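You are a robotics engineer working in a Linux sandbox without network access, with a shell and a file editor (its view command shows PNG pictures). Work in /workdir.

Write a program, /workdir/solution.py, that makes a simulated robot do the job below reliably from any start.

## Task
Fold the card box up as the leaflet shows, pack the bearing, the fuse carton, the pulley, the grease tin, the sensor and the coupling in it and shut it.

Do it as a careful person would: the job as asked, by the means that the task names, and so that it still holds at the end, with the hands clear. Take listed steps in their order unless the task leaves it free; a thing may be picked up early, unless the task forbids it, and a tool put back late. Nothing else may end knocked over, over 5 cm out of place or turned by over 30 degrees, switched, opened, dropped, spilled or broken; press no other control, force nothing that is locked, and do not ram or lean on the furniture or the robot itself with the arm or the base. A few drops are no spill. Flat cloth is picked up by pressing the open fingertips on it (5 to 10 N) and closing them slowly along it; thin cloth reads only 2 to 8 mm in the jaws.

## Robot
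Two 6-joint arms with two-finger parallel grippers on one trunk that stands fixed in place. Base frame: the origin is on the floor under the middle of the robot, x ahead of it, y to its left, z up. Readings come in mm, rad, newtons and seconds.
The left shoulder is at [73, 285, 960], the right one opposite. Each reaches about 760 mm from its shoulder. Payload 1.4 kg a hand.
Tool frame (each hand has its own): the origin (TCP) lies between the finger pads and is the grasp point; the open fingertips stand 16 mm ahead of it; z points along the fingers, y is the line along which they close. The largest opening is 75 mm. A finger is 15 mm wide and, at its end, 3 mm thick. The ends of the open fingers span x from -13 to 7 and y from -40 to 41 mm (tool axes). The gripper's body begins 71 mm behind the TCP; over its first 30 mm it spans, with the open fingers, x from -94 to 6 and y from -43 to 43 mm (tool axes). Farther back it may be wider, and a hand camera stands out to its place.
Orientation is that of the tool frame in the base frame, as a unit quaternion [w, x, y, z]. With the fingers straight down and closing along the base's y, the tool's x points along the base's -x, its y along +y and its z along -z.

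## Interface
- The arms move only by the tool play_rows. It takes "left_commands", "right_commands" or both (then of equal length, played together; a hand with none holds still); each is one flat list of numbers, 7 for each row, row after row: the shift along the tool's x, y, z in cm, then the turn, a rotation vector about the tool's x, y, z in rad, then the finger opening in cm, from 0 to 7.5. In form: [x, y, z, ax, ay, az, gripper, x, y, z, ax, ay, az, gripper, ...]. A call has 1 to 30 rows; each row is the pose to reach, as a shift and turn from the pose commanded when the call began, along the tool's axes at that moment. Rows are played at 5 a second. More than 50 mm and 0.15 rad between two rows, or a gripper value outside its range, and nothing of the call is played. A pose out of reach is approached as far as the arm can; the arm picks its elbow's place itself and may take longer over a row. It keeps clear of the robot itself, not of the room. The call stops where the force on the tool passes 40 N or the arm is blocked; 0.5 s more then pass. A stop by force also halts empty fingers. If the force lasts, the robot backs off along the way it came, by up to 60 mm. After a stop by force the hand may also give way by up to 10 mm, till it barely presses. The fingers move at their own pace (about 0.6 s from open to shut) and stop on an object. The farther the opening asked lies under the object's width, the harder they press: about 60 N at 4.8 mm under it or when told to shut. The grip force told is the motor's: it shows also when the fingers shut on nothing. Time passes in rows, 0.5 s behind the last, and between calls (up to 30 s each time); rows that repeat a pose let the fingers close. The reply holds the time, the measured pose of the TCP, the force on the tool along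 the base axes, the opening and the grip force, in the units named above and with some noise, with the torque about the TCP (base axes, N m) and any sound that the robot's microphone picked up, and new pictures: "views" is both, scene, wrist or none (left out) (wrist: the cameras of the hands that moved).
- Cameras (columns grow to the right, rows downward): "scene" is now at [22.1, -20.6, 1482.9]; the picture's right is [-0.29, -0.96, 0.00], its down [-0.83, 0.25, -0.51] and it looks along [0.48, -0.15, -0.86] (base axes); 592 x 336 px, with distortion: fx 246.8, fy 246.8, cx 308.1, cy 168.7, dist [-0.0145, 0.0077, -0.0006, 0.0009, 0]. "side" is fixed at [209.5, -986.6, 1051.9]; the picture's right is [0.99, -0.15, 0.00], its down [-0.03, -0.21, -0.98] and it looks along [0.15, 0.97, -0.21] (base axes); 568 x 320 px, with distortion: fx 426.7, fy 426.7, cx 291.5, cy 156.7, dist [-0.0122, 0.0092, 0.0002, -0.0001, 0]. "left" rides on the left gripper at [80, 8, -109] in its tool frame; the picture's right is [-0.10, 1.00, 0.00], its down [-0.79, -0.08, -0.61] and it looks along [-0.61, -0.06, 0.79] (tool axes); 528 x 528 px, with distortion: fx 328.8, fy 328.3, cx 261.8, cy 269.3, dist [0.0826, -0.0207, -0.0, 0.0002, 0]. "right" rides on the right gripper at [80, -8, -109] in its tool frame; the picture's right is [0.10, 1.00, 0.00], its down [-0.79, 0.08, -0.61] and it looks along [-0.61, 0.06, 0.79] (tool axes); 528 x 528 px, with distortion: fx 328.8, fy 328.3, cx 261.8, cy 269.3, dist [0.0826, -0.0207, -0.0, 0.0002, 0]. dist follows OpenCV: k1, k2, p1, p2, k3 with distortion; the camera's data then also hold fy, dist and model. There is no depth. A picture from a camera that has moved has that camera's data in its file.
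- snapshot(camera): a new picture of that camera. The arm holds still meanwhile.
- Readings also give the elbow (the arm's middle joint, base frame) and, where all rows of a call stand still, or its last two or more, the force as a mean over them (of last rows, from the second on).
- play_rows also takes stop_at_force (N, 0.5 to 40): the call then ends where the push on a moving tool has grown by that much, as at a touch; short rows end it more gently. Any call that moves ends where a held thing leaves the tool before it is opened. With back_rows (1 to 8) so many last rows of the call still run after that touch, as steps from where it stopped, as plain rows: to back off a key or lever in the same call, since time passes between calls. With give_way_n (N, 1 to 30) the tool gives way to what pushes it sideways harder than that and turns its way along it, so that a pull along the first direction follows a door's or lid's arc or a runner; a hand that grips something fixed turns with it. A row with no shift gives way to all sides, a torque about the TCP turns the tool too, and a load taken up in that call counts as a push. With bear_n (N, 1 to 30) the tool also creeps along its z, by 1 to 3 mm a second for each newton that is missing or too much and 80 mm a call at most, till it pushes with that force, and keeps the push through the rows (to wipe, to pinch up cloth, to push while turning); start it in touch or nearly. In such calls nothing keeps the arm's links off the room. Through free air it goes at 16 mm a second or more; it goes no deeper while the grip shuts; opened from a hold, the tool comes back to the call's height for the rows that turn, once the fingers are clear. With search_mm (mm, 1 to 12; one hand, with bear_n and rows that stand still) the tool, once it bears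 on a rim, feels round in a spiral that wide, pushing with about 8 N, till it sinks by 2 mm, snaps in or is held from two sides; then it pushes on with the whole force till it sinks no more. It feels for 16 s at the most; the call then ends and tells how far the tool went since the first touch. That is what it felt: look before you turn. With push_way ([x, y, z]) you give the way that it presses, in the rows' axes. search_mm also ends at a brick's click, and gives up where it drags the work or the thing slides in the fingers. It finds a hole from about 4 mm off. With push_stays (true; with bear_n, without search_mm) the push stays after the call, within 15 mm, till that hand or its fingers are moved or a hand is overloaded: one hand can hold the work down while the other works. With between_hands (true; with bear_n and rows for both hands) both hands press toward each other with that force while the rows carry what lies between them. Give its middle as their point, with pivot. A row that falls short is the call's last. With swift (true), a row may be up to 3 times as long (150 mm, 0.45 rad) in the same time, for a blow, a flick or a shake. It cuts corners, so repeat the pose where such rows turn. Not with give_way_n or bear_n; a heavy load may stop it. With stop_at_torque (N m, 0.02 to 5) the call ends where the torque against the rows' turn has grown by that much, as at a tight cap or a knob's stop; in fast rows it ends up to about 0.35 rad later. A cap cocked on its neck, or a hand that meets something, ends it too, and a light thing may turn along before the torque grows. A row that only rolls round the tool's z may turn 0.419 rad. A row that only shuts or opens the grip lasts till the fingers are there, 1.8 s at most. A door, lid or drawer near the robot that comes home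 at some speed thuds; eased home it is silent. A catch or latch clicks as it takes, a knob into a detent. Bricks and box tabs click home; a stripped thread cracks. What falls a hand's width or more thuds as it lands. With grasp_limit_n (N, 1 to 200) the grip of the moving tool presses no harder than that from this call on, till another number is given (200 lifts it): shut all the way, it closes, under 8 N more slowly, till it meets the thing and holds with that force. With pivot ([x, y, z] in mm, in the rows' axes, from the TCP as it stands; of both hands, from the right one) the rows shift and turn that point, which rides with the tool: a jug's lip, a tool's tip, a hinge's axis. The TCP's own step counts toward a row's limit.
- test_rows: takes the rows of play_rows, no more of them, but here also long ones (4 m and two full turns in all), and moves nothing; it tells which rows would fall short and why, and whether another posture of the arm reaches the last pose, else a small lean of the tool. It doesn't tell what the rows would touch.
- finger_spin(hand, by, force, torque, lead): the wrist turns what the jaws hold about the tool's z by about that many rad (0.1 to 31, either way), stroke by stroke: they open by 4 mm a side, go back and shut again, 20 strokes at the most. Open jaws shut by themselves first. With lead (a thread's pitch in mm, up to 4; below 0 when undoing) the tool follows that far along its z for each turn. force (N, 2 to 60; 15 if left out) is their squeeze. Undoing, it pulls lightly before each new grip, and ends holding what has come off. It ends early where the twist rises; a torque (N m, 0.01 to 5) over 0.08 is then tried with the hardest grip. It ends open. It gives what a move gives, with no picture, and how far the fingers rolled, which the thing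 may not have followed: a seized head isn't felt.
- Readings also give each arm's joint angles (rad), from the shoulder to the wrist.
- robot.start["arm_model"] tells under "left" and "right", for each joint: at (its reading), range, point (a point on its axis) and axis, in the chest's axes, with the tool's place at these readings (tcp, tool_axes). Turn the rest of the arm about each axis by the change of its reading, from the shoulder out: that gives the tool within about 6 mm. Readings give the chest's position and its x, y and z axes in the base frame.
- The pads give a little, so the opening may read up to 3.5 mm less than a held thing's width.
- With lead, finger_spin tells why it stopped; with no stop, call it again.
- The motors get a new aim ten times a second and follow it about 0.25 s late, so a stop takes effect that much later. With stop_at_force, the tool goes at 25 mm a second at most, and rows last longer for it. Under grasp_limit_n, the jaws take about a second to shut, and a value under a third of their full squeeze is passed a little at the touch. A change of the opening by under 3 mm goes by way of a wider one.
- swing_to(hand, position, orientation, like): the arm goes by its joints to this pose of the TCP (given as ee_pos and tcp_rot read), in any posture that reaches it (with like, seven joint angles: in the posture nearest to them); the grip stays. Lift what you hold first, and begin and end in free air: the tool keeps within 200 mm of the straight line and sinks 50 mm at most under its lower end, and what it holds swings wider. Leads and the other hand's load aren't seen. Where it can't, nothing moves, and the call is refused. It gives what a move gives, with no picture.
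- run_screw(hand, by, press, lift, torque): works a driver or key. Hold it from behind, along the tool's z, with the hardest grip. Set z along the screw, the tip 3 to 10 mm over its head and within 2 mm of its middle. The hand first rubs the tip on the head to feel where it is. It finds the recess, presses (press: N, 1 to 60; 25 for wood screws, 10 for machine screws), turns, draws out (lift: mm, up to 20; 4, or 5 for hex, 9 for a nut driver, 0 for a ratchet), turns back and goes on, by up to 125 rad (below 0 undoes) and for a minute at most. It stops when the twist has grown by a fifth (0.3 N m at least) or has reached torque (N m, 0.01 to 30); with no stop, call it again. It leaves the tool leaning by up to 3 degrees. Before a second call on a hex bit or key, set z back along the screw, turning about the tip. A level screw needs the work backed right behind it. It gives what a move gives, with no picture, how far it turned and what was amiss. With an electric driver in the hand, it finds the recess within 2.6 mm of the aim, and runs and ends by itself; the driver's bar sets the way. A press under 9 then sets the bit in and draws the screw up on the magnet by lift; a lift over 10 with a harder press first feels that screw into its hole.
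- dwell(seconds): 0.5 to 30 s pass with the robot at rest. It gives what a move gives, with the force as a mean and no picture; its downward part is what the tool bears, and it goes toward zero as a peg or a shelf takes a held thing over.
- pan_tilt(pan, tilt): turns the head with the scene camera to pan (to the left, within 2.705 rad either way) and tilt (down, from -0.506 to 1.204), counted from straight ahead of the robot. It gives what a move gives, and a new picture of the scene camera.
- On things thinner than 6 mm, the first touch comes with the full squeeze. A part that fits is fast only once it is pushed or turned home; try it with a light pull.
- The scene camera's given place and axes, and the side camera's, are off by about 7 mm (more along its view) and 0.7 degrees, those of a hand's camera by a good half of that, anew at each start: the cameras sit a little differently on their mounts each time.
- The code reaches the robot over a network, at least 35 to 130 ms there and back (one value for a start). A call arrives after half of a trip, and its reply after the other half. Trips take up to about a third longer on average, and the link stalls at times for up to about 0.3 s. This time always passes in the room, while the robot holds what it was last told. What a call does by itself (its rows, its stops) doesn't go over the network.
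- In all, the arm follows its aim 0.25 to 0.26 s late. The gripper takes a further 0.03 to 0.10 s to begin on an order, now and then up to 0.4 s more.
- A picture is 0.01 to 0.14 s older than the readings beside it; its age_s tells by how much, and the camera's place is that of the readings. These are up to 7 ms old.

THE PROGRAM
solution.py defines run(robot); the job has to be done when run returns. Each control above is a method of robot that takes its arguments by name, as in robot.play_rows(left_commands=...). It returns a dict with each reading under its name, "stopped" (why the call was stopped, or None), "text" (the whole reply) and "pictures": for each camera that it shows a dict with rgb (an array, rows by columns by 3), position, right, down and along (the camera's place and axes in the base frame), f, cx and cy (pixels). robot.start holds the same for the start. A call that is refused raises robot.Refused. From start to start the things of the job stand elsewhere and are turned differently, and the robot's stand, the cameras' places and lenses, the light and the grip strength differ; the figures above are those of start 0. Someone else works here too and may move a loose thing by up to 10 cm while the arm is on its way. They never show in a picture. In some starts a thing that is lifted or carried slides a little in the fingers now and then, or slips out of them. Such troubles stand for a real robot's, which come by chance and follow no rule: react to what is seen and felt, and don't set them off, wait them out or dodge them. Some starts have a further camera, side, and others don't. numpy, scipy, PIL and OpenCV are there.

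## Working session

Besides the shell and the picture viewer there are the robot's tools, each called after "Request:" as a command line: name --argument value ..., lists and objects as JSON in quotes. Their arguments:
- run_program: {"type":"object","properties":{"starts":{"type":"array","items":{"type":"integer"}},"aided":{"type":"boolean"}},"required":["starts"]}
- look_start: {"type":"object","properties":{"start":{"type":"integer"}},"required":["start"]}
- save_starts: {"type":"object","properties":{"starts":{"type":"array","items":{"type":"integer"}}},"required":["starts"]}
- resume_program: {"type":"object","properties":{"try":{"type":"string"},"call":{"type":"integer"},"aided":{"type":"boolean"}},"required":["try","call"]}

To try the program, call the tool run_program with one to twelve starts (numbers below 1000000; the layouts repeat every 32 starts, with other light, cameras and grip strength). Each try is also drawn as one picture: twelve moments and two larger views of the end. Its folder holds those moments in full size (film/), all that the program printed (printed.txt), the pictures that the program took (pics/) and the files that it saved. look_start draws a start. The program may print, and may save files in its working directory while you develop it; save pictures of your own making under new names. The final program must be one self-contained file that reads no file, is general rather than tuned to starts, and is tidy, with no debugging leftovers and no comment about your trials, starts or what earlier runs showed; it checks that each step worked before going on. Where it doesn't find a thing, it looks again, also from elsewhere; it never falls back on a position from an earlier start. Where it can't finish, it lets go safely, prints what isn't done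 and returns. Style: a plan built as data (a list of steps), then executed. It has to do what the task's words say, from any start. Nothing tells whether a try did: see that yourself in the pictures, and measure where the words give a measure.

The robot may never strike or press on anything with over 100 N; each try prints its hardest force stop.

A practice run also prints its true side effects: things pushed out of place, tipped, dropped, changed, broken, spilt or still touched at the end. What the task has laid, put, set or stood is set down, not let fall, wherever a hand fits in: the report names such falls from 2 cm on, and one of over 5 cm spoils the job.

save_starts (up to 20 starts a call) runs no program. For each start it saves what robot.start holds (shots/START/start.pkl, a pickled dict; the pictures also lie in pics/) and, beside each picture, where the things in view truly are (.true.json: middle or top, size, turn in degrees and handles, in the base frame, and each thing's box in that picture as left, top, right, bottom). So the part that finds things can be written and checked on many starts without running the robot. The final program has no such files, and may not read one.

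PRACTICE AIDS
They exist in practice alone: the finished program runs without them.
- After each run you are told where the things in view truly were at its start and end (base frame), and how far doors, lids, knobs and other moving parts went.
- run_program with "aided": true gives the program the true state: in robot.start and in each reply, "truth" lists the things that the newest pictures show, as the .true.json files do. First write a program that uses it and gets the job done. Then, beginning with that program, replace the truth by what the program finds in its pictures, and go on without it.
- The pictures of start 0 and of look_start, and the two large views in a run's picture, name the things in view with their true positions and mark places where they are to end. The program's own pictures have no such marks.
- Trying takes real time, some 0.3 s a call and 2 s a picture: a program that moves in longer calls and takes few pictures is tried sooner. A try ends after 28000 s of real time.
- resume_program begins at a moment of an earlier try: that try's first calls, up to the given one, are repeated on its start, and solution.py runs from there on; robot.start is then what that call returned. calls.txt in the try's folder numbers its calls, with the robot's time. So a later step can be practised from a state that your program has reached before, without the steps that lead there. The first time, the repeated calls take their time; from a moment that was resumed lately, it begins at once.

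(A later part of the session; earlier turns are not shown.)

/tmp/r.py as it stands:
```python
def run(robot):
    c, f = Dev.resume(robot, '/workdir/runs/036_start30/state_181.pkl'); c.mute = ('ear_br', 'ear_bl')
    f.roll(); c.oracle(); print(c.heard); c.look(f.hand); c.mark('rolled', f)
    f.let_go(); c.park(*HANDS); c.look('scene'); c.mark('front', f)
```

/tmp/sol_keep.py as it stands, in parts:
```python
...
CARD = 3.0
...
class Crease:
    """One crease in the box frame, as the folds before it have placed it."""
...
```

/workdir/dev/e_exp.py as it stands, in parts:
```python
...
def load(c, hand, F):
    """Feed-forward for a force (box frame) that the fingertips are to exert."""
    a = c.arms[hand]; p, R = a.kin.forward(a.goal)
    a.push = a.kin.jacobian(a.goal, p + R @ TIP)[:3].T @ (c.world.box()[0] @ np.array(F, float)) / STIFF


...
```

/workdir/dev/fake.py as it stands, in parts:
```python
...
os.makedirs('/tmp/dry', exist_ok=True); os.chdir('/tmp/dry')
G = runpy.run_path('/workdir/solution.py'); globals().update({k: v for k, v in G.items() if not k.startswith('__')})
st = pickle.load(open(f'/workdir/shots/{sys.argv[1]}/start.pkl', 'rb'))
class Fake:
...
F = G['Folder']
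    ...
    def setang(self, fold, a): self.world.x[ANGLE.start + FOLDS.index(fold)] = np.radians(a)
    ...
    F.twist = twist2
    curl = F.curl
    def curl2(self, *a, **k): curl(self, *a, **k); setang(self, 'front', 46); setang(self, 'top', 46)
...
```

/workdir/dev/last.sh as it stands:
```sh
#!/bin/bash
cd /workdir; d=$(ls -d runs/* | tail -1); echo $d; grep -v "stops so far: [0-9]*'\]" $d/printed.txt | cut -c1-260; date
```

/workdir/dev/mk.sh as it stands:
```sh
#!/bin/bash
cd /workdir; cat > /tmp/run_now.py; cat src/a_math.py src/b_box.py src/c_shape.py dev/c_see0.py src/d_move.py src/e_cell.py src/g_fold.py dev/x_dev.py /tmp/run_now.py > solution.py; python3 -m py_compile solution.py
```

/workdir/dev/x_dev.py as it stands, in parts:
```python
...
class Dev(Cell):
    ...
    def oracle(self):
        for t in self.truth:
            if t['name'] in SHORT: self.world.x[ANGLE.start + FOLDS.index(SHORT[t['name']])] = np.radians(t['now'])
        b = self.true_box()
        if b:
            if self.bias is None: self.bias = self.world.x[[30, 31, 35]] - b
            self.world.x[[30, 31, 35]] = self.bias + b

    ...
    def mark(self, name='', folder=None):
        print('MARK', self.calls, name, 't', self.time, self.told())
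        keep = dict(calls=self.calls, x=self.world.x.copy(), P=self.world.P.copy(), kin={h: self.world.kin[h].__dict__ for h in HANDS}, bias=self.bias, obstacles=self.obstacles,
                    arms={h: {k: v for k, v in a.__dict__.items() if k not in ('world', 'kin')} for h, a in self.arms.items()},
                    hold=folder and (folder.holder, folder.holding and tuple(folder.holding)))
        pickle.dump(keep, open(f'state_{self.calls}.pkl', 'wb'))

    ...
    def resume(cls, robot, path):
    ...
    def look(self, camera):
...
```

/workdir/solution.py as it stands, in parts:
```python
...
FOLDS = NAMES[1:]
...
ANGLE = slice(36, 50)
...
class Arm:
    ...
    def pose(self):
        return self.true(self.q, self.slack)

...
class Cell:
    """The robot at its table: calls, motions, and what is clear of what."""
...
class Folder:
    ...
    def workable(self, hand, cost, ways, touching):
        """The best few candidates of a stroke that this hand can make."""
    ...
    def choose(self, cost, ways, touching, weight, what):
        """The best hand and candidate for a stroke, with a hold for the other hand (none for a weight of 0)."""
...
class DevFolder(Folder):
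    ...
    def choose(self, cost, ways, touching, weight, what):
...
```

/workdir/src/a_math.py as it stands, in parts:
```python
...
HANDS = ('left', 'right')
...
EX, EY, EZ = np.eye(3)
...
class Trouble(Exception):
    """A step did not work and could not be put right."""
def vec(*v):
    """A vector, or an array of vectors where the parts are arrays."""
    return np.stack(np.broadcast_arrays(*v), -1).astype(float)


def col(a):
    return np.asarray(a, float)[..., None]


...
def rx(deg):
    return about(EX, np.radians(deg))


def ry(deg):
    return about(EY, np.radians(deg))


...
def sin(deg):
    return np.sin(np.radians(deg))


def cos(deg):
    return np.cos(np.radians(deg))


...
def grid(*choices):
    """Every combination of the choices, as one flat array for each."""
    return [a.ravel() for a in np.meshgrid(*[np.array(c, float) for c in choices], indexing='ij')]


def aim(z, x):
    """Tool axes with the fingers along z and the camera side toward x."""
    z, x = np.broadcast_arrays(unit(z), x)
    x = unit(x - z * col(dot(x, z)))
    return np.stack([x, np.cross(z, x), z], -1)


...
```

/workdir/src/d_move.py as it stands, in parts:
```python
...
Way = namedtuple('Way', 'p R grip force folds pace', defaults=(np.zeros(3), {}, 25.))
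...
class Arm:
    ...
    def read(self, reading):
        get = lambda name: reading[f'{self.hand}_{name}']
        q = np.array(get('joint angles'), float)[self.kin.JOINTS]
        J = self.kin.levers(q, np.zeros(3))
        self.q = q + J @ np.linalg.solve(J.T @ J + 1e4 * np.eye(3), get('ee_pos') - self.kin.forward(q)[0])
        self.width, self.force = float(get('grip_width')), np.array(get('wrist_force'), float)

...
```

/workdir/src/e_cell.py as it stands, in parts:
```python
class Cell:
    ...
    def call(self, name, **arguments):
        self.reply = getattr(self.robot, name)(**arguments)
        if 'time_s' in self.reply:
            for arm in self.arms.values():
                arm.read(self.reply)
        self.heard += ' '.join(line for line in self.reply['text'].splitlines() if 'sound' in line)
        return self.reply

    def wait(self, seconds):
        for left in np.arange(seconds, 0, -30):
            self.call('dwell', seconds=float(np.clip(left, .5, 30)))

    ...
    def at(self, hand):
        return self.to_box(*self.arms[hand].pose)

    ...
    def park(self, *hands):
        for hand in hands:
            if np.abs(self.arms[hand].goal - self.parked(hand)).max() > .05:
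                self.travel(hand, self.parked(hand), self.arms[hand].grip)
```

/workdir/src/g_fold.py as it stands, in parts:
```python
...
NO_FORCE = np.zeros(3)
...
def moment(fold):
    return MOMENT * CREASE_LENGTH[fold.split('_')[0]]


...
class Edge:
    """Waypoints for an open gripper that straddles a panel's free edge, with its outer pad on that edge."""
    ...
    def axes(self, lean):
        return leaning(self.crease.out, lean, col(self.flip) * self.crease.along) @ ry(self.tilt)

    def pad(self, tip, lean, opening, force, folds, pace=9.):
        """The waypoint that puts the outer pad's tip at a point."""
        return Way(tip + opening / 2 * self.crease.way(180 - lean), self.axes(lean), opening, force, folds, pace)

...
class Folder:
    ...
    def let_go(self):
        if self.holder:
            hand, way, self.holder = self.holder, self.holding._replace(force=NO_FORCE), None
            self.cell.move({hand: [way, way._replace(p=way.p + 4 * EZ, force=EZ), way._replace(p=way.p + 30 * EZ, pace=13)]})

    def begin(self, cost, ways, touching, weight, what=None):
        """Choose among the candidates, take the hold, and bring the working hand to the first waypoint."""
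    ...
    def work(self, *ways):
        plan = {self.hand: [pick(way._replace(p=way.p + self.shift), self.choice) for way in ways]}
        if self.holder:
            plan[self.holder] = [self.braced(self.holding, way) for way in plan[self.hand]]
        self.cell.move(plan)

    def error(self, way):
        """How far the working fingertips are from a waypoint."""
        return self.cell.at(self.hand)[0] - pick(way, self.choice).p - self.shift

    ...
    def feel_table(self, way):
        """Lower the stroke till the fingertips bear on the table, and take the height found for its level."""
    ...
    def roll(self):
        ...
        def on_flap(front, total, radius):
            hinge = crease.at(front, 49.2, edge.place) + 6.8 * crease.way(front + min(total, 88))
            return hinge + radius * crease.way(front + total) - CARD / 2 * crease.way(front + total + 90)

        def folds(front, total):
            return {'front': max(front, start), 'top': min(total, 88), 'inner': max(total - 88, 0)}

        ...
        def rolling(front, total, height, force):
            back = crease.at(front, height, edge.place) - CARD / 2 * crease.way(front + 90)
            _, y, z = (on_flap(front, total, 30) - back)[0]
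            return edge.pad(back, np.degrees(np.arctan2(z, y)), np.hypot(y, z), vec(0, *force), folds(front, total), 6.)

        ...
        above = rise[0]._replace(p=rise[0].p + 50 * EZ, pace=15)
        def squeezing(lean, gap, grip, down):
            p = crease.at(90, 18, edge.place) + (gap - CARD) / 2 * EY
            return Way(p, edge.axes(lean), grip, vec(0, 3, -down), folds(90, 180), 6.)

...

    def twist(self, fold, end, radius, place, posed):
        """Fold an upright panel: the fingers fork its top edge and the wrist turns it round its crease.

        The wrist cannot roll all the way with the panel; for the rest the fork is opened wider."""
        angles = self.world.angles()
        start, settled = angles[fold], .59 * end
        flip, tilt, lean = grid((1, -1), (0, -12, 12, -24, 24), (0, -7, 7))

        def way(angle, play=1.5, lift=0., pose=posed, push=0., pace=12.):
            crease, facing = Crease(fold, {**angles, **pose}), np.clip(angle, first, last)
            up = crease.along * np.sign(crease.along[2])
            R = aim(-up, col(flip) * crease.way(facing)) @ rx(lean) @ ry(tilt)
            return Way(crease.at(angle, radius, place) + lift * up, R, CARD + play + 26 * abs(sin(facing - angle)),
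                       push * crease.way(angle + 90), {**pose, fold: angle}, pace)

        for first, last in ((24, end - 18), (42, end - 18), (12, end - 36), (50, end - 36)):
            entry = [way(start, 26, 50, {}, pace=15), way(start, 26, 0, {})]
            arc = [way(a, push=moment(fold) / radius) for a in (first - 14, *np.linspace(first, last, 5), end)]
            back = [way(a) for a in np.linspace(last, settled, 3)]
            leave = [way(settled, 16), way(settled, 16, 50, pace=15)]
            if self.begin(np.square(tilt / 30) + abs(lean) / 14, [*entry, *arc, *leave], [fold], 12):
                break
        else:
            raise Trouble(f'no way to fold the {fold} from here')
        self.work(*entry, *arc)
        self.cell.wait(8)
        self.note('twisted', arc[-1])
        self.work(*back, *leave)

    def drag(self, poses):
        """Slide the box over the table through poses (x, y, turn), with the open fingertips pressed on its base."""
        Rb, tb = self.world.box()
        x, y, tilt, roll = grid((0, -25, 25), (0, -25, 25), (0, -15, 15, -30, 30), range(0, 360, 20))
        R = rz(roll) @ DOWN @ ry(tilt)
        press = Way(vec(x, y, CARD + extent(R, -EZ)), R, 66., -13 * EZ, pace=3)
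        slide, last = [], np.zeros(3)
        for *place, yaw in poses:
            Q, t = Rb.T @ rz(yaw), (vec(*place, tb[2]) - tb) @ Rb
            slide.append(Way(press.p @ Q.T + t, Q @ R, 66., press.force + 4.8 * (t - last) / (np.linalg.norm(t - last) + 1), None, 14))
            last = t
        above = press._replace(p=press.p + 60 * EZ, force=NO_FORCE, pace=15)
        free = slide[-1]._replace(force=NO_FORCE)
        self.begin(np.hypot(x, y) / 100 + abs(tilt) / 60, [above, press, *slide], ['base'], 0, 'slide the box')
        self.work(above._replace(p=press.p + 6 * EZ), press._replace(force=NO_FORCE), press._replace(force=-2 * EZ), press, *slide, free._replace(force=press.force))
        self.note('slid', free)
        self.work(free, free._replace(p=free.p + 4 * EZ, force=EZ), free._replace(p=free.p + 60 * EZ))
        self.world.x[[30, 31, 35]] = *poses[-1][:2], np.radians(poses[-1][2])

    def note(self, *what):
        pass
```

```bash
cd /workdir && dev/last.sh | head -12 | cut -c1-200
```

```text
runs/039_start30
> roll the front wall: left cost 0.32 p [ -12 -138   57] z [ 34  38 -86] x [-94  14 -31] hold [36  0  5] [-43 -20 -88] [ 72 -66 -21] 4.1s
   !! 184 ['stopped in row 27 (left hand): the held thing left the tool; the commanded pose is now the measured one']
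   stop: [('left', array([ 1.9, -0.5,  1.9]), array([ 0.3,  2.3, -5.5]), 30.0), ('right', array([-3.6, -1.5,  0.6]), array([  1.7,  -0.7, -16.6]), 0.0)]
   !! 185 ['stopped in row 2 (left hand): the held thing left the tool; the commanded pose is now the measured one']
   stop: [('left', array([ 1.9, -0.4,  1.8]), array([ 0.2,  2.1, -5.3]), 30.0), ('right', array([-0.6, -0.1, -0.2]), array([  1.4,  -0.9, -17.2]), 0.0)]
   !! 187 ['stopped in row 2 (left hand): the held thing left the tool; the commanded pose is now the measured one']
   stop: [('left', array([-1.4,  0.3,  2.2]), array([ 0.1,  3.1, -0.5]), 25.2), ('right', array([-1.8, -0.8, -0.3]), array([  2.2,  -1.6, -16.9]), 0.0)]
 188 over 7.1 left at [ -9.6 -62.3  26.6] err [2.4 4.7 7.1] felt [ 0.3  2.6 -1.9] w 23.0 {ear_fl: 90, ear_fr: 90, front: 90, inner: 55, side_l: 91, side_r: 91, top: 98} box [433, 91, 741] -88 0
 189 over 51.0 left at [ -9.2 -64.3  27.5] err [2.8 3.7 8. ] felt [ 0.5  2.4 -0.9] w 16.8 {ear_fl: 93, ear_fr: 93, front: 91, inner: 81, side_l: 90, side_r: 91, top: 82} box [434, 91, 741] -88 0
 190 over 50.6 left at [ -9.8 -67.   28.4] err [2.2 2.  8.9] felt [ 1.2  4.  -5.7] w 9.6 {ear_fl: 90, ear_fr: 90, front: 90, inner: 108, side_l: 88, side_r: 88, top: 70} box [434, 91, 741] -88 0
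 191 over 51.0 left at [ -9.3 -68.3  27.3] err [2.7 4.7 7.8] felt [ 0.2  2.6 -1.5] w 9.1 {ear_fl: 90, ear_fr: 90, front: 90, inner: 108, side_l: 88, side_r: 88, top: 70} box [434, 91, 741] -88 0
```

```bash
cd /workdir && python3 - <<'E'
s=open('/workdir/src/g_fold.py').read()
a=s.index("        def squeezing(lean"); b=s.index("    def twist(self")
s=s[:a]+'''        def squeezing(lean, gap, grip, height=17, down=0.):
            p = crease.at(90, height, edge.place) + (gap - CARD) / 2 * EY
            return Way(p, edge.axes(lean), grip, vec(0, 2, -down), folds(90, 180), 6.)

        over = [rolling(*row) for row in ((88, 85, 35, (2, -6)), (89, 105, 29, (2, -8)), (89, 125, 24, (2, -7)), (90, 145, 20, (2, -4)))]
        rock = [squeezing(-8, 24, 24.), squeezing(-22, 14, 24.), squeezing(0, 10, 24.), squeezing(0, 10, 24., 65)._replace(force=NO_FORCE, pace=15)]
        self.begin(edge.cost, [above, *rise, *over, *rock], ['front', 'top', 'inner', 'ear_fr', 'ear_fl'], 18, 'roll the front wall')
        self.work(*rise, *over, rock[0])
        arm = self.cell.arms[self.hand]
        self.note('over', rock[0])
        self.cell.heard = ''
        for lean in (-8, -8, 0, -12, -20, -26):
            w = squeezing(lean, 14, 3.)
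            self.work(w)
            self.note(f"rock {lean}", w)
            if 'click' in self.cell.heard:
                break
        self.shift[1] = self.error(w)[1]
        for w in squeezing(lean, 14, 24.), rock[2], rock[3]:
            self.work(w._replace(force=NO_FORCE))
            self.note('open', w)
        seat = squeezing(0, 12, 0., 53)._replace(force=NO_FORCE, pace=3)
        self.work(rock[3]._replace(grip=0.), seat._replace(p=seat.p + 4 * EZ), seat, seat._replace(force=-3 * EZ))
        self.note('seat', seat)
        for force in (8, 14, 18):
            self.work(seat._replace(force=-force * EZ))
            self.note('seat', seat)
        self.work(seat, seat._replace(p=seat.p + 30 * EZ, pace=12))
        self.note('off', seat)

'''+s[b:]
s=s.replace("_, y, z = (on_flap(front, total, 30) - back)[0]","_, y, z = (on_flap(front, total, 33) - back)[0]")
open('/workdir/src/g_fold.py','w').write(s)
s=open('/workdir/src/e_cell.py').read()
s=s.replace("if 'sound' in line","if line.startswith('heard')")
open('/workdir/src/e_cell.py','w').write(s)
E
dev/mk.sh < /tmp/r.py && timeout 500 python3 -u dev/fake.py 30 2>&1 | grep -v "^ [0-9]" | cut -c1-200 | grep -v '^  '| grep -v MARK | tail
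```

```text
> roll the front wall: left cost 0.56 p [ -12 -138   57] z [ 50  35 -79] x [-87  20 -46] hold [36 22  5] [-57  -7 -82] [ 67 -62 -41] 4.7s

cpu 5.738491773605347
```

Request:
resume_program --try "036_start30" --call 181 --aided true

```text
start 30: the program ran to its end; ended at 749 s after 23 calls; force stops 0; side effects: none; picture: runs/040_start30/film.png
truly, at the start (base frame, mm): card box middle [422.0, 59.0, 741.0], turned -92.0 degrees; bearing middle [550.0, -186.0, 752.0], turned 177.0 degrees; card box inside top [424.0, 59.0, 743.0], turned -92.0 degrees; fuse carton middle [461.0, -174.0, 753.0], turned 168.0 degrees; pulley middle [539.0, -265.0, 754.0], turned 172.0 degrees; grease tin middle [450.0, -253.0, 753.0], turned -176.0 degrees; sensor middle [524.0, -344.0, 753.0], turned 175.0 degrees; coupling middle [439.0, -332.0, 755.0], turned 172.0 degrees; card box inner wall middle [265.0, 65.0, 741.0], turned to 0.0 degrees (shut 90.0, open 0.0); card box wall top middle [293.0, 64.0, 741.0], turned to -0.0 degrees (shut 90.0, open 0.0); card box front wall middle [321.0, 63.0, 741.0], turned to -0.0 degrees (shut 90.0, open 0.0); card box right front ear middle [316.0, -53.0, 741.0], turned to -0.0 degrees (shut 90.0, open 0.0); card box right side middle [418.0, -57.0, 741.0], turned to 0.0 degrees (shut 90.0, open 0.0); card box left front ear middle [323.0, 179.0, 741.0], turned to -0.0 degrees (shut 90.0, open 0.0); spares tray middle [495.0, -259.0, 746.0], turned 172.0 degrees; card box left side middle [426.0, 176.0, 741.0], turned to 0.0 degrees (shut 90.0, open 0.0)
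truly, at the end (base frame, mm): card box middle [431.0, 89.0, 741.0], turned -90.0 degrees; bearing middle [550.0, -186.0, 752.0], turned 177.0 degrees; card box inside top [433.0, 89.0, 743.0], turned -90.0 degrees; fuse carton middle [461.0, -174.0, 753.0], turned 168.0 degrees; pulley middle [539.0, -265.0, 754.0], turned 172.0 degrees; grease tin middle [450.0, -253.0, 753.0], turned -176.0 degrees; sensor middle [524.0, -344.0, 753.0], turned 175.0 degrees; coupling middle [439.0, -332.0, 755.0], turned 172.0 degrees; spares tray middle [495.0, -259.0, 746.0], turned 172.0 degrees; card box left front ear middle [357.0, 151.0, 766.0], turned to 89.6 degrees (shut 90.0, open 0.0); card box left side middle [430.0, 181.0, 766.0], turned to 90.6 degrees (shut 90.0, open 0.0); card box wall top middle [357.0, 89.0, 791.0], turned to 83.0 degrees (shut 90.0, open 0.0); card box leaflet middle [645.0, 556.0, 873.0], turned -70.0 degrees; card box front wall middle [354.0, 89.0, 766.0], turned to 89.5 degrees (shut 90.0, open 0.0); card box inner wall middle [361.0, 89.0, 767.0], turned to 96.1 degrees (shut 90.0, open 0.0)
truly, parts that move: card box inner wall turns from 90 (shut) to 0 (open) degrees: 0 at the start, 0 to 119.2 on the way, 96.1 at the end; card box wall top turns from 90 (shut) to 0 (open) degrees: -0 at the start, -0 to 97.5 on the way, 83 at the end; card box front wall turns from 90 (shut) to 0 (open) degrees: -0 at the start, -0 to 90.6 on the way, 89.5 at the end; card box right front ear turns from 90 (shut) to 0 (open) degrees: -0 at the start, -0 to 91.6 on the way, 89.6 at the end; card box right side turns from 90 (shut) to 0 (open) degrees: 0 at the start, 0 to 90.3 on the way, 90.3 at the end; card box left front ear turns from 90 (shut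) to 0 (open) degrees: -0 at the start, -0 to 92 on the way, 89.6 at the end; card box left side turns from 90 (shut) to 0 (open) degrees: 0 at the start, 0 to 90.6 on the way, 90.6 at the end; card box right back ear turns from 90 (shut) to 0 (open) degrees: 83 at the start, 83 to 83 on the way, 83 at the end
r: 90, front: 90, inner: 111, side_l: 90, side_r: 90, top: 69} box [430, 90, 741] -89 0
 189 rock 0 left at [-13.2 -71.   25.6] err [-1.2  0.   7.1] felt [ 2.5  3.4 -6.7] w 8.2 {ear_fl: 90, ear_fr: 90, front: 90, inner: 119, side_l: 90, side_r: 90, top: 60} box [430, 90, 741] -89 0
 190 rock -12 left at [-13.3 -74.1  24.6] err [-1.3 -3.1  6.1] felt [-0.1  2.6  2.8] w 12.2 {ear_fl: 90, ear_fr: 90, front: 90, inner: 104, side_l: 91, side_r: 90, top: 76} box [430, 90, 742] -90 0
   !! 191 ['heard: click, click']
 191 rock -20 left at [-14.  -73.3  28.7] err [-2.  -2.3 10.2] felt [0.3 3.1 3. ] w 14.9 {back: 2, ear_fl: 90, ear_fr: 90, front: 91, inner: 96, side_l: 91, side_r: 90, top: 84} box [431, 90, 744] -90 2
 192 open left at [ -8.5 -72.2  26.4] err [3.5 1.1 7.9] felt [ 0.1  0.1 -0.1] w 24.0 {ear_fl: 90, ear_fr: 90, front: 90, inner: 96, side_l: 91, side_r: 90, top: 83} box [431, 89, 741] -90 0
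 193 open left at [-10.2 -76.4  18.7] err [ 1.8 -1.1  0.2] felt [-1.  -0.5  1.8] w 24.0 {ear_fl: 90, ear_fr: 90, front: 89, inner: 96, side_l: 91, side_r: 90, top: 83} box [431, 89, 741] -90 0
 194 open left at [-13.2 -76.7  64.6] err [-1.2 -1.4 -1.9] felt [-0.4 -0.2  1.3] w 24.0 {ear_fl: 90, ear_fr: 90, front: 90, inner: 96, side_l: 91, side_r: 90, top: 83} box [431, 89, 741] -90 0
 195 seat left at [-14.7 -74.4  54.6] err [-2.7 -0.1  0.1] felt [ 0.3  0.  -3.2] w 0.0 {ear_fl: 90, ear_fr: 90, front: 90, inner: 96, side_l: 91, side_r: 90, top: 83} box [431, 89, 741] -90 0
 196 seat left at [-15.3 -74.   53.8] err [-3.3  0.3 -0.7] felt [ 0.4 -0.1 -7.8] w 0.0 {ear_fl: 90, ear_fr: 90, front: 90, inner: 96, side_l: 91, side_r: 90, top: 83} box [431, 89, 741] -90 0
 197 seat left at [-15.1 -75.2  52.7] err [-3.1 -0.9 -1.8] felt [  0.1  -0.2 -13. ] w 0.0 {ear_fl: 90, ear_fr: 90, front: 90, inner: 96, side_l: 91, side_r: 90, top: 83} box [431, 89, 741] -90 0
 198 seat left at [-15.4 -76.   52.2] err [-3.4 -1.7 -2.3] felt [  0.   -0.2 -16.9] w 0.0 {ear_fl: 90, ear_fr: 90, front: 90, inner: 96, side_l: 91, side_r: 90, top: 83} box [431, 89, 741] -90 0
 199 off left at [-14.9 -73.1  83.1] err [-2.9  1.2 28.6] felt [ 0.2 -0.1 -0.3] w 0.0 {ear_fl: 90, ear_fr: 90, front: 90, inner: 96, side_l: 91, side_r: 90, top: 83} box [431, 89, 741] -90 0
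heard: click, click
MARK 200 rolled t 739.4 {ear_fl: 90, ear_fr: 90, front: 90, inner: 96, side_r: 90, top: 83} box [431, 89, 741] -90 0
MARK 204 front t 748.6 {ear_fl: 90, front: 90, inner: 96, side_l: 91, top: 83} box [431, 89, 741] -90 0
```

```bash
cd /workdir && python3 - <<'E'
s=open('/workdir/src/g_fold.py').read()
# roll: no seating press
a=s.index("        arm = self.cell.arms[self.hand]\n        self.note('over', rock[0])"); b=s.index("    def twist(self")
s=s[:a]+'''        self.cell.heard = ''
        for lean in (-8, -14, -20, -26, 0, -14, -22, -28):
            self.work(squeezing(lean, 14, 3., down=4))
            self.note(f"rock {lean}", rock[0])
            if 'click' in self.cell.heard:
                break
        self.work(*(way._replace(force=NO_FORCE) for way in (squeezing(lean, 14, 24.), *rock[2:])))

    def raise_back(self, end=102):
        """Take the tuck's edge up by friction and lead it round till the back wall stands against the ears."""
        edge = Edge('back', self.world.angles(), 235.5, (0, -20, 20), 25)
        out = edge.crease.out

        def way(angle, sink, push):
            tip = edge.crease.at(angle, 235.5, edge.place)
            tip[:, 2] += 5 * abs(sin(edge.tilt)) - CARD / 2 - sink
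            return edge.pad(tip + sink * cos(angle) / max(sin(angle), .5) * -out, 8, 48., push, {'back': min(angle, 90), 'lid': max(angle - 90, 0)}, 10 + angle / 3)

        above = edge.way(0, 10, 30, NO_FORCE, 15)
        down = [edge.way(0, 8, 7, NO_FORCE, 12), edge.way(0, 8, 0, NO_FORCE, 2.3), edge.way(0, 8, 0, -2 * EZ), edge.way(0, 8, 0, -5 * EZ)]
        engage = [edge.way(0, 0, 0, -weight * EZ - push * out, 4) for weight, push in ((5, 2), (4, 6), (2, 6))]
        lift = [way(angle, 0, up * EZ - 6 * out) for angle, up in ((0, .3), (3, .6), (8, 1), (16, 1.2), (26, 1))]
        rise = [way(angle, sink, 1.3 * edge.crease.way(angle + 90) - push * out)
                for angle, sink, push in ((36, 4, 3), (48, 12, 1), (60, 20, 0), (75, 24, 0), (90, 24, 0), (end, 24, .5))]
        back = [way(angle, 24, NO_FORCE) for angle in (85, 68, 52)]
        leave = back[-1]._replace(p=back[-1].p + 70 * EZ + 10 * out)
        self.begin(edge.cost, [above, *down, *engage, *lift, *rise, *back, leave], ['back', 'lid', 'tuck'], 18, 'raise the back wall')
        self.work(*down)
        self.feel_table(down[-1])
        self.work(*engage, *lift)
        self.note('lifted', lift[-1])
        self.work(*rise)
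        self.cell.wait(8)
        self.note('risen', rise[-1])
        self.work(*back, leave)

'''+s[b:]
a=s.index("    def twist(self"); b=s.index("    def drag(self")
s=s[:a]+'''    def twist(self, fold, end, radius, place, posed, flips=(1, -1), tilts=(0, -12, 12, -24, 24), nod=0, lags=((24, 18), (42, 18), (12, 36), (50, 36)), touching=(), weight=12):
        """Fold an upright panel: the fingers fork its top edge and the wrist turns it round its crease.

        The wrist cannot roll all the way with the panel; for the rest the fork is opened wider."""
        angles = self.world.angles()
        start, settled = angles[fold], .59 * end
        flip, tilt, lean = grid(flips, tilts, (0, -7, 7) if not nod else (0,))

        def way(angle, play=1.5, lift=0., pose=posed, push=0., pace=12.):
            crease, facing = Crease(fold, {**angles, **pose}), np.clip(angle, first, end - lag)
            up = crease.along * np.sign(crease.along[2])
            R = aim(-up, col(flip) * crease.way(facing)) @ rx(lean) @ ry(tilt + (nod and (nod - tilt) * np.clip((angle - 50) / 80, 0, 1)))
            return Way(crease.at(angle, radius, place) + lift * up, R, CARD + play + 26 * abs(sin(facing - angle)),
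                       push * crease.way(angle + 90), {**pose, fold: angle}, pace)

        for first, lag in lags:
            entry = [way(start, 26, 50, {}, pace=15), way(start, 26, 0, {})]
            arc = [way(a, push=0 if nod else moment(fold) / radius) for a in (first / 2, *np.linspace(first, end - max(lag, 18), 6), end)]
            back = [way(a) for a in np.linspace(end - 18, settled, 3)]
            leave = [way(settled, 16), way(settled, 16, 50, pace=15)]
            if self.begin(np.square(tilt / 30) + abs(lean) / 14, [*entry, *arc, *leave], [fold, *touching], weight):
                break
        else:
            raise Trouble(f'no way to fold the {fold} from here')
        self.work(*entry, *arc[:2])
        self.note('twisting', arc[1])
        self.work(*arc[2:5])
        self.note('twisting', arc[4])
        self.work(*arc[5:])
        self.cell.wait(8)
        self.note('twisted', arc[-1])
        self.work(*back, *leave)

'''+s[b:]
s=s.replace("""        self.work(free, free._replace(p=free.p + 4""","""        self.work(free, free._replace(p=free.p + 4""")
open('/workdir/src/g_fold.py','w').write(s)
s=open('dev/fake.py').read()
s=s.replace("    curl = F.curl","""    rb = F.raise_back
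    def rb2(self, *a, **k): rb(self, *a, **k); setang(self, 'back', 53); setang(self, 'lid', 6)
    F.raise_back = rb2
    curl = F.curl""")
open('dev/fake.py','w').write(s)
E
cat > /tmp/r.py <<'E'
def glide(c, goal, n=4):
    a = vec(*c.world.x[[30, 31]], np.degrees(c.world.x[35]))
    return [a + t * (vec(*goal) - a) for t in np.linspace(0, 1, n + 1)[1:]]

def run(robot):
    c, f = Dev.resume(robot, '/workdir/runs/040_start30/state_204.pkl'); c.mute = ('ear_fr', 'ear_fl', 'side_l', 'side_r', 'front', 'top', 'inner')
    print(c.bias, c.world.angles())
    f.drag(glide(c, (410, 130, 40), 8)); c.oracle(); c.mark('dragged', f)
    f.raise_back(); c.oracle(); c.mark('back', f)
    for name in 'wing_r', 'wing_l':
        f.twist(name, 160, 30, 234, {}, (-1,), (0, 15, 30), 30, ((0, 0), (20, 0), (40, 0)), ('lid', 'tuck'), 18); c.oracle(); c.mark(name, f)
    f.let_go(); c.park(*HANDS); c.look('scene'); c.mark('wings', f)
E
dev/mk.sh < /tmp/r.py && timeout 500 python3 -u dev/fake.py 30 2>&1 | grep -v "^ [0-9]" | cut -c1-300 | grep -v '^  '| grep -v MARK | tail -20
```

```text
[ -7.  -10.2  -0. ] {'side_r': np.float64(90.3), 'side_l': np.float64(90.6), 'ear_fr': np.float64(89.6), 'ear_fl': np.float64(89.6), 'ear_br': np.float64(83.0), 'ear_bl': np.float64(82.9), 'front': np.float64(89.5), 'top': np.float64(83.0), 'inner': np.float64(96.10000000000001), 'back': np.float64(
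> slide the box: left cost 0.00 p [-6 -2  3] z [   0    0 -100] x [-96 -28   0] 0.2s
left {'ik0': 33, 'ik1': 1, 'ik14': 2, 'ik15': 2, 'ik16': 2, 'ik17': 1, 'ik18': 1, 'ik22': 1, 'room0': 11} ok 0 holds False
right {'ik0': 54} ok 0 holds False
Traceback (most recent call last):
<run_path>.Trouble: no way to raise the back wall from here
```

```bash
cd /workdir && cat > dev/stations.py <<'E'
"""Which box poses suit which strokes."""
import sys, pickle, runpy, time, numpy as np
G = runpy.run_path('/workdir/solution.py'); globals().update({k: v for k, v in G.items() if not k.startswith('__')})
st = pickle.load(open('/workdir/shots/30/start.pkl', 'rb'))
class R: start = st
class Found(Exception): pass
class Probe(Folder):
    quick = True
    def begin(self, cost, ways, touching, weight, what=None):
        if self.quick:
            o = sorted((o for h in HANDS for o in self.workable(h, cost, ways, touching)), key=lambda o: o[0])
            if o: raise Found(f'{o[0][1][0].upper()}{o[0][0]:.1f}/{len(o)}')
        else:
            ch = self.choose(cost, ways, touching, weight, what)
            if ch: raise Found(f'{ch[0][0].upper()}{cost[ch[1]]:.1f}')
        if what: raise Trouble
def probe(pose, angles, op, quick=True):
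    c = Cell(R); c.world.x[[30, 31, 35]] = pose[0], pose[1], np.radians(pose[2])
    for k, v in angles.items(): c.world.x[ANGLE.start + FOLDS.index(k)] = np.radians(v)
    f = Probe(c); f.quick = quick
    try: op(f)
    except Found as e: return str(e)
    except Trouble: return '-'
def table(name, angles, op, xs, ys, yaws, quick=True):
    print(name, 'columns: yaw', yaws)
    for x in xs:
        for y in ys: print(f'  {x} {y}:', ' '.join(f'{probe((x, y, a), angles, op, quick):>8}' for a in yaws), flush=True)
BODY = dict(side_r=90, side_l=90, ear_fr=90, ear_fl=90, ear_br=83, ear_bl=83, front=90, top=83, inner=96)
UP = dict(BODY, back=53, lid=6)
E
cat > /tmp/s.py <<'E'
exec(open('/workdir/dev/stations.py').read())
yaws = (-45, -30, -15, 0, 15, 30, 45, 60, 90)
table('back', BODY, lambda f: f.raise_back(), (320, 370, 420, 470), (130, 200), yaws)
for w in 'wing_r', 'wing_l':
    table(w, UP, lambda f: f.twist(w, 160, 30, 234, {}, (-1,), (0, 15, 30), 30, ((0, 0), (20, 0), (40, 0)), ('lid', 'tuck'), 18), (370, 420, 470), (130, 200), (-15, 0, 15, 30, 45, 60, 90, 120))
E
timeout 550 python3 /tmp/s.py
```

```text
back columns: yaw (-45, -30, -15, 0, 15, 30, 45, 60, 90)
  320 130:   L1.3/9  L0.7/12  L0.6/14   L0.5/7        -        -        -        -        -
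  320 200:   L1.3/9  L0.8/12  L0.7/12  L0.5/10        -        -        -        -        -
  370 130:   L1.5/7  L1.1/10  L0.6/12  L0.6/15   L0.5/3        -        -        -        -
  370 200:   L2.1/5   L1.3/9  L0.7/12  L0.6/13   L0.5/3        -        -        -        -
  420 130:   L3.0/2   L1.2/8  L0.8/11  L0.7/12  L0.6/13   L0.8/2        -        -        -
  420 200:        -   L1.7/7   L1.2/9  L0.7/12  L0.6/13   L0.8/1        -        -        -
  470 130:        -   L2.0/5   L1.1/9  L0.7/12  L0.7/13   L0.6/9   L0.7/2        -        -
  470 200:        -   L3.0/2   L1.2/8  L0.9/11  L0.7/12  L0.6/10   L0.7/1        -        -
wing_r columns: yaw (-15, 0, 15, 30, 45, 60, 90, 120)
  370 130:        -        -        -        -        -        -        -        -
  370 200:        -        -        -        -        -        -        -        -
  420 130:        -        -        -        -        -        -        -        -
  420 200:        -        -        -        -        -        -        -        -
  470 130:        -        -        -        -        -        -        -        -
  470 200:        -        -        -        -        -        -        -        -
wing_l columns: yaw (-15, 0, 15, 30, 45, 60, 90, 120)
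  370 130:        -        -        -        -        -        -        -        -
  370 200:        -        -        -        -        -        -        -        -
  420 130:        -        -        -        -        -        -        -        -
  420 200:        -        -        -        -        -        -        -        -
  470 130:        -        -        -        -        -        -        -        -
  470 200:        -        -        -        -        -        -        -        -
```

```bash
cd /workdir; ls; ls src dev; wc -l src/* dev/*.py; cat dev/mk.sh; cat /tmp/r.py; cat /tmp/s.py
```

```text
__pycache__
dev
pics
runs
shots
solution.py
src
start0
dev:
an1.py
an2.py
base0.py
c_see0.py
cal1.py
e_exp.py
fake.py
flat.py
grip.py
last.sh
lib.py
mk.sh
mont.py
ortho0.py
ortho1.py
stations.py
t_kin.py
tips.py
x_dev.py

src:
a_math.py
b_box.py
c_shape.py
d_move.py
e_cell.py
g_fold.py
   162 src/a_math.py
   109 src/b_box.py
    56 src/c_shape.py
    88 src/d_move.py
   173 src/e_cell.py
   448 src/g_fold.py
    11 dev/an1.py
    13 dev/an2.py
    67 dev/base0.py
   187 dev/c_see0.py
    37 dev/cal1.py
   221 dev/e_exp.py
    39 dev/fake.py
    60 dev/flat.py
    19 dev/grip.py
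     8 dev/lib.py
    17 dev/mont.py
    20 dev/ortho0.py
    27 dev/ortho1.py
    29 dev/stations.py
    31 dev/t_kin.py
    14 dev/tips.py
   105 dev/x_dev.py
  1941 total
#!/bin/bash
cd /workdir; cat > /tmp/run_now.py; cat src/a_math.py src/b_box.py src/c_shape.py dev/c_see0.py src/d_move.py src/e_cell.py src/g_fold.py dev/x_dev.py /tmp/run_now.py > solution.py; python3 -m py_compile solution.py
def glide(c, goal, n=4):
    a = vec(*c.world.x[[30, 31]], np.degrees(c.world.x[35]))
    return [a + t * (vec(*goal) - a) for t in np.linspace(0, 1, n + 1)[1:]]

def run(robot):
    c, f = Dev.resume(robot, '/workdir/runs/040_start30/state_204.pkl'); c.mute = ('ear_fr', 'ear_fl', 'side_l', 'side_r', 'front', 'top', 'inner')
    print(c.bias, c.world.angles())
    f.drag(glide(c, (410, 130, 40), 8)); c.oracle(); c.mark('dragged', f)
    f.raise_back(); c.oracle(); c.mark('back', f)
    for name in 'wing_r', 'wing_l':
        f.twist(name, 160, 30, 234, {}, (-1,), (0, 15, 30), 30, ((0, 0), (20, 0), (40, 0)), ('lid', 'tuck'), 18); c.oracle(); c.mark(name, f)
    f.let_go(); c.park(*HANDS); c.look('scene'); c.mark('wings', f)
exec(open('/workdir/dev/stations.py').read())
yaws = (-45, -30, -15, 0, 15, 30, 45, 60, 90)
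table('back', BODY, lambda f: f.raise_back(), (320, 370, 420, 470), (130, 200), yaws)
for w in 'wing_r', 'wing_l':
    table(w, UP, lambda f: f.twist(w, 160, 30, 234, {}, (-1,), (0, 15, 30), 30, ((0, 0), (20, 0), (40, 0)), ('lid', 'tuck'), 18), (370, 420, 470), (130, 200), (-15, 0, 15, 30, 45, 60, 90, 120))
```

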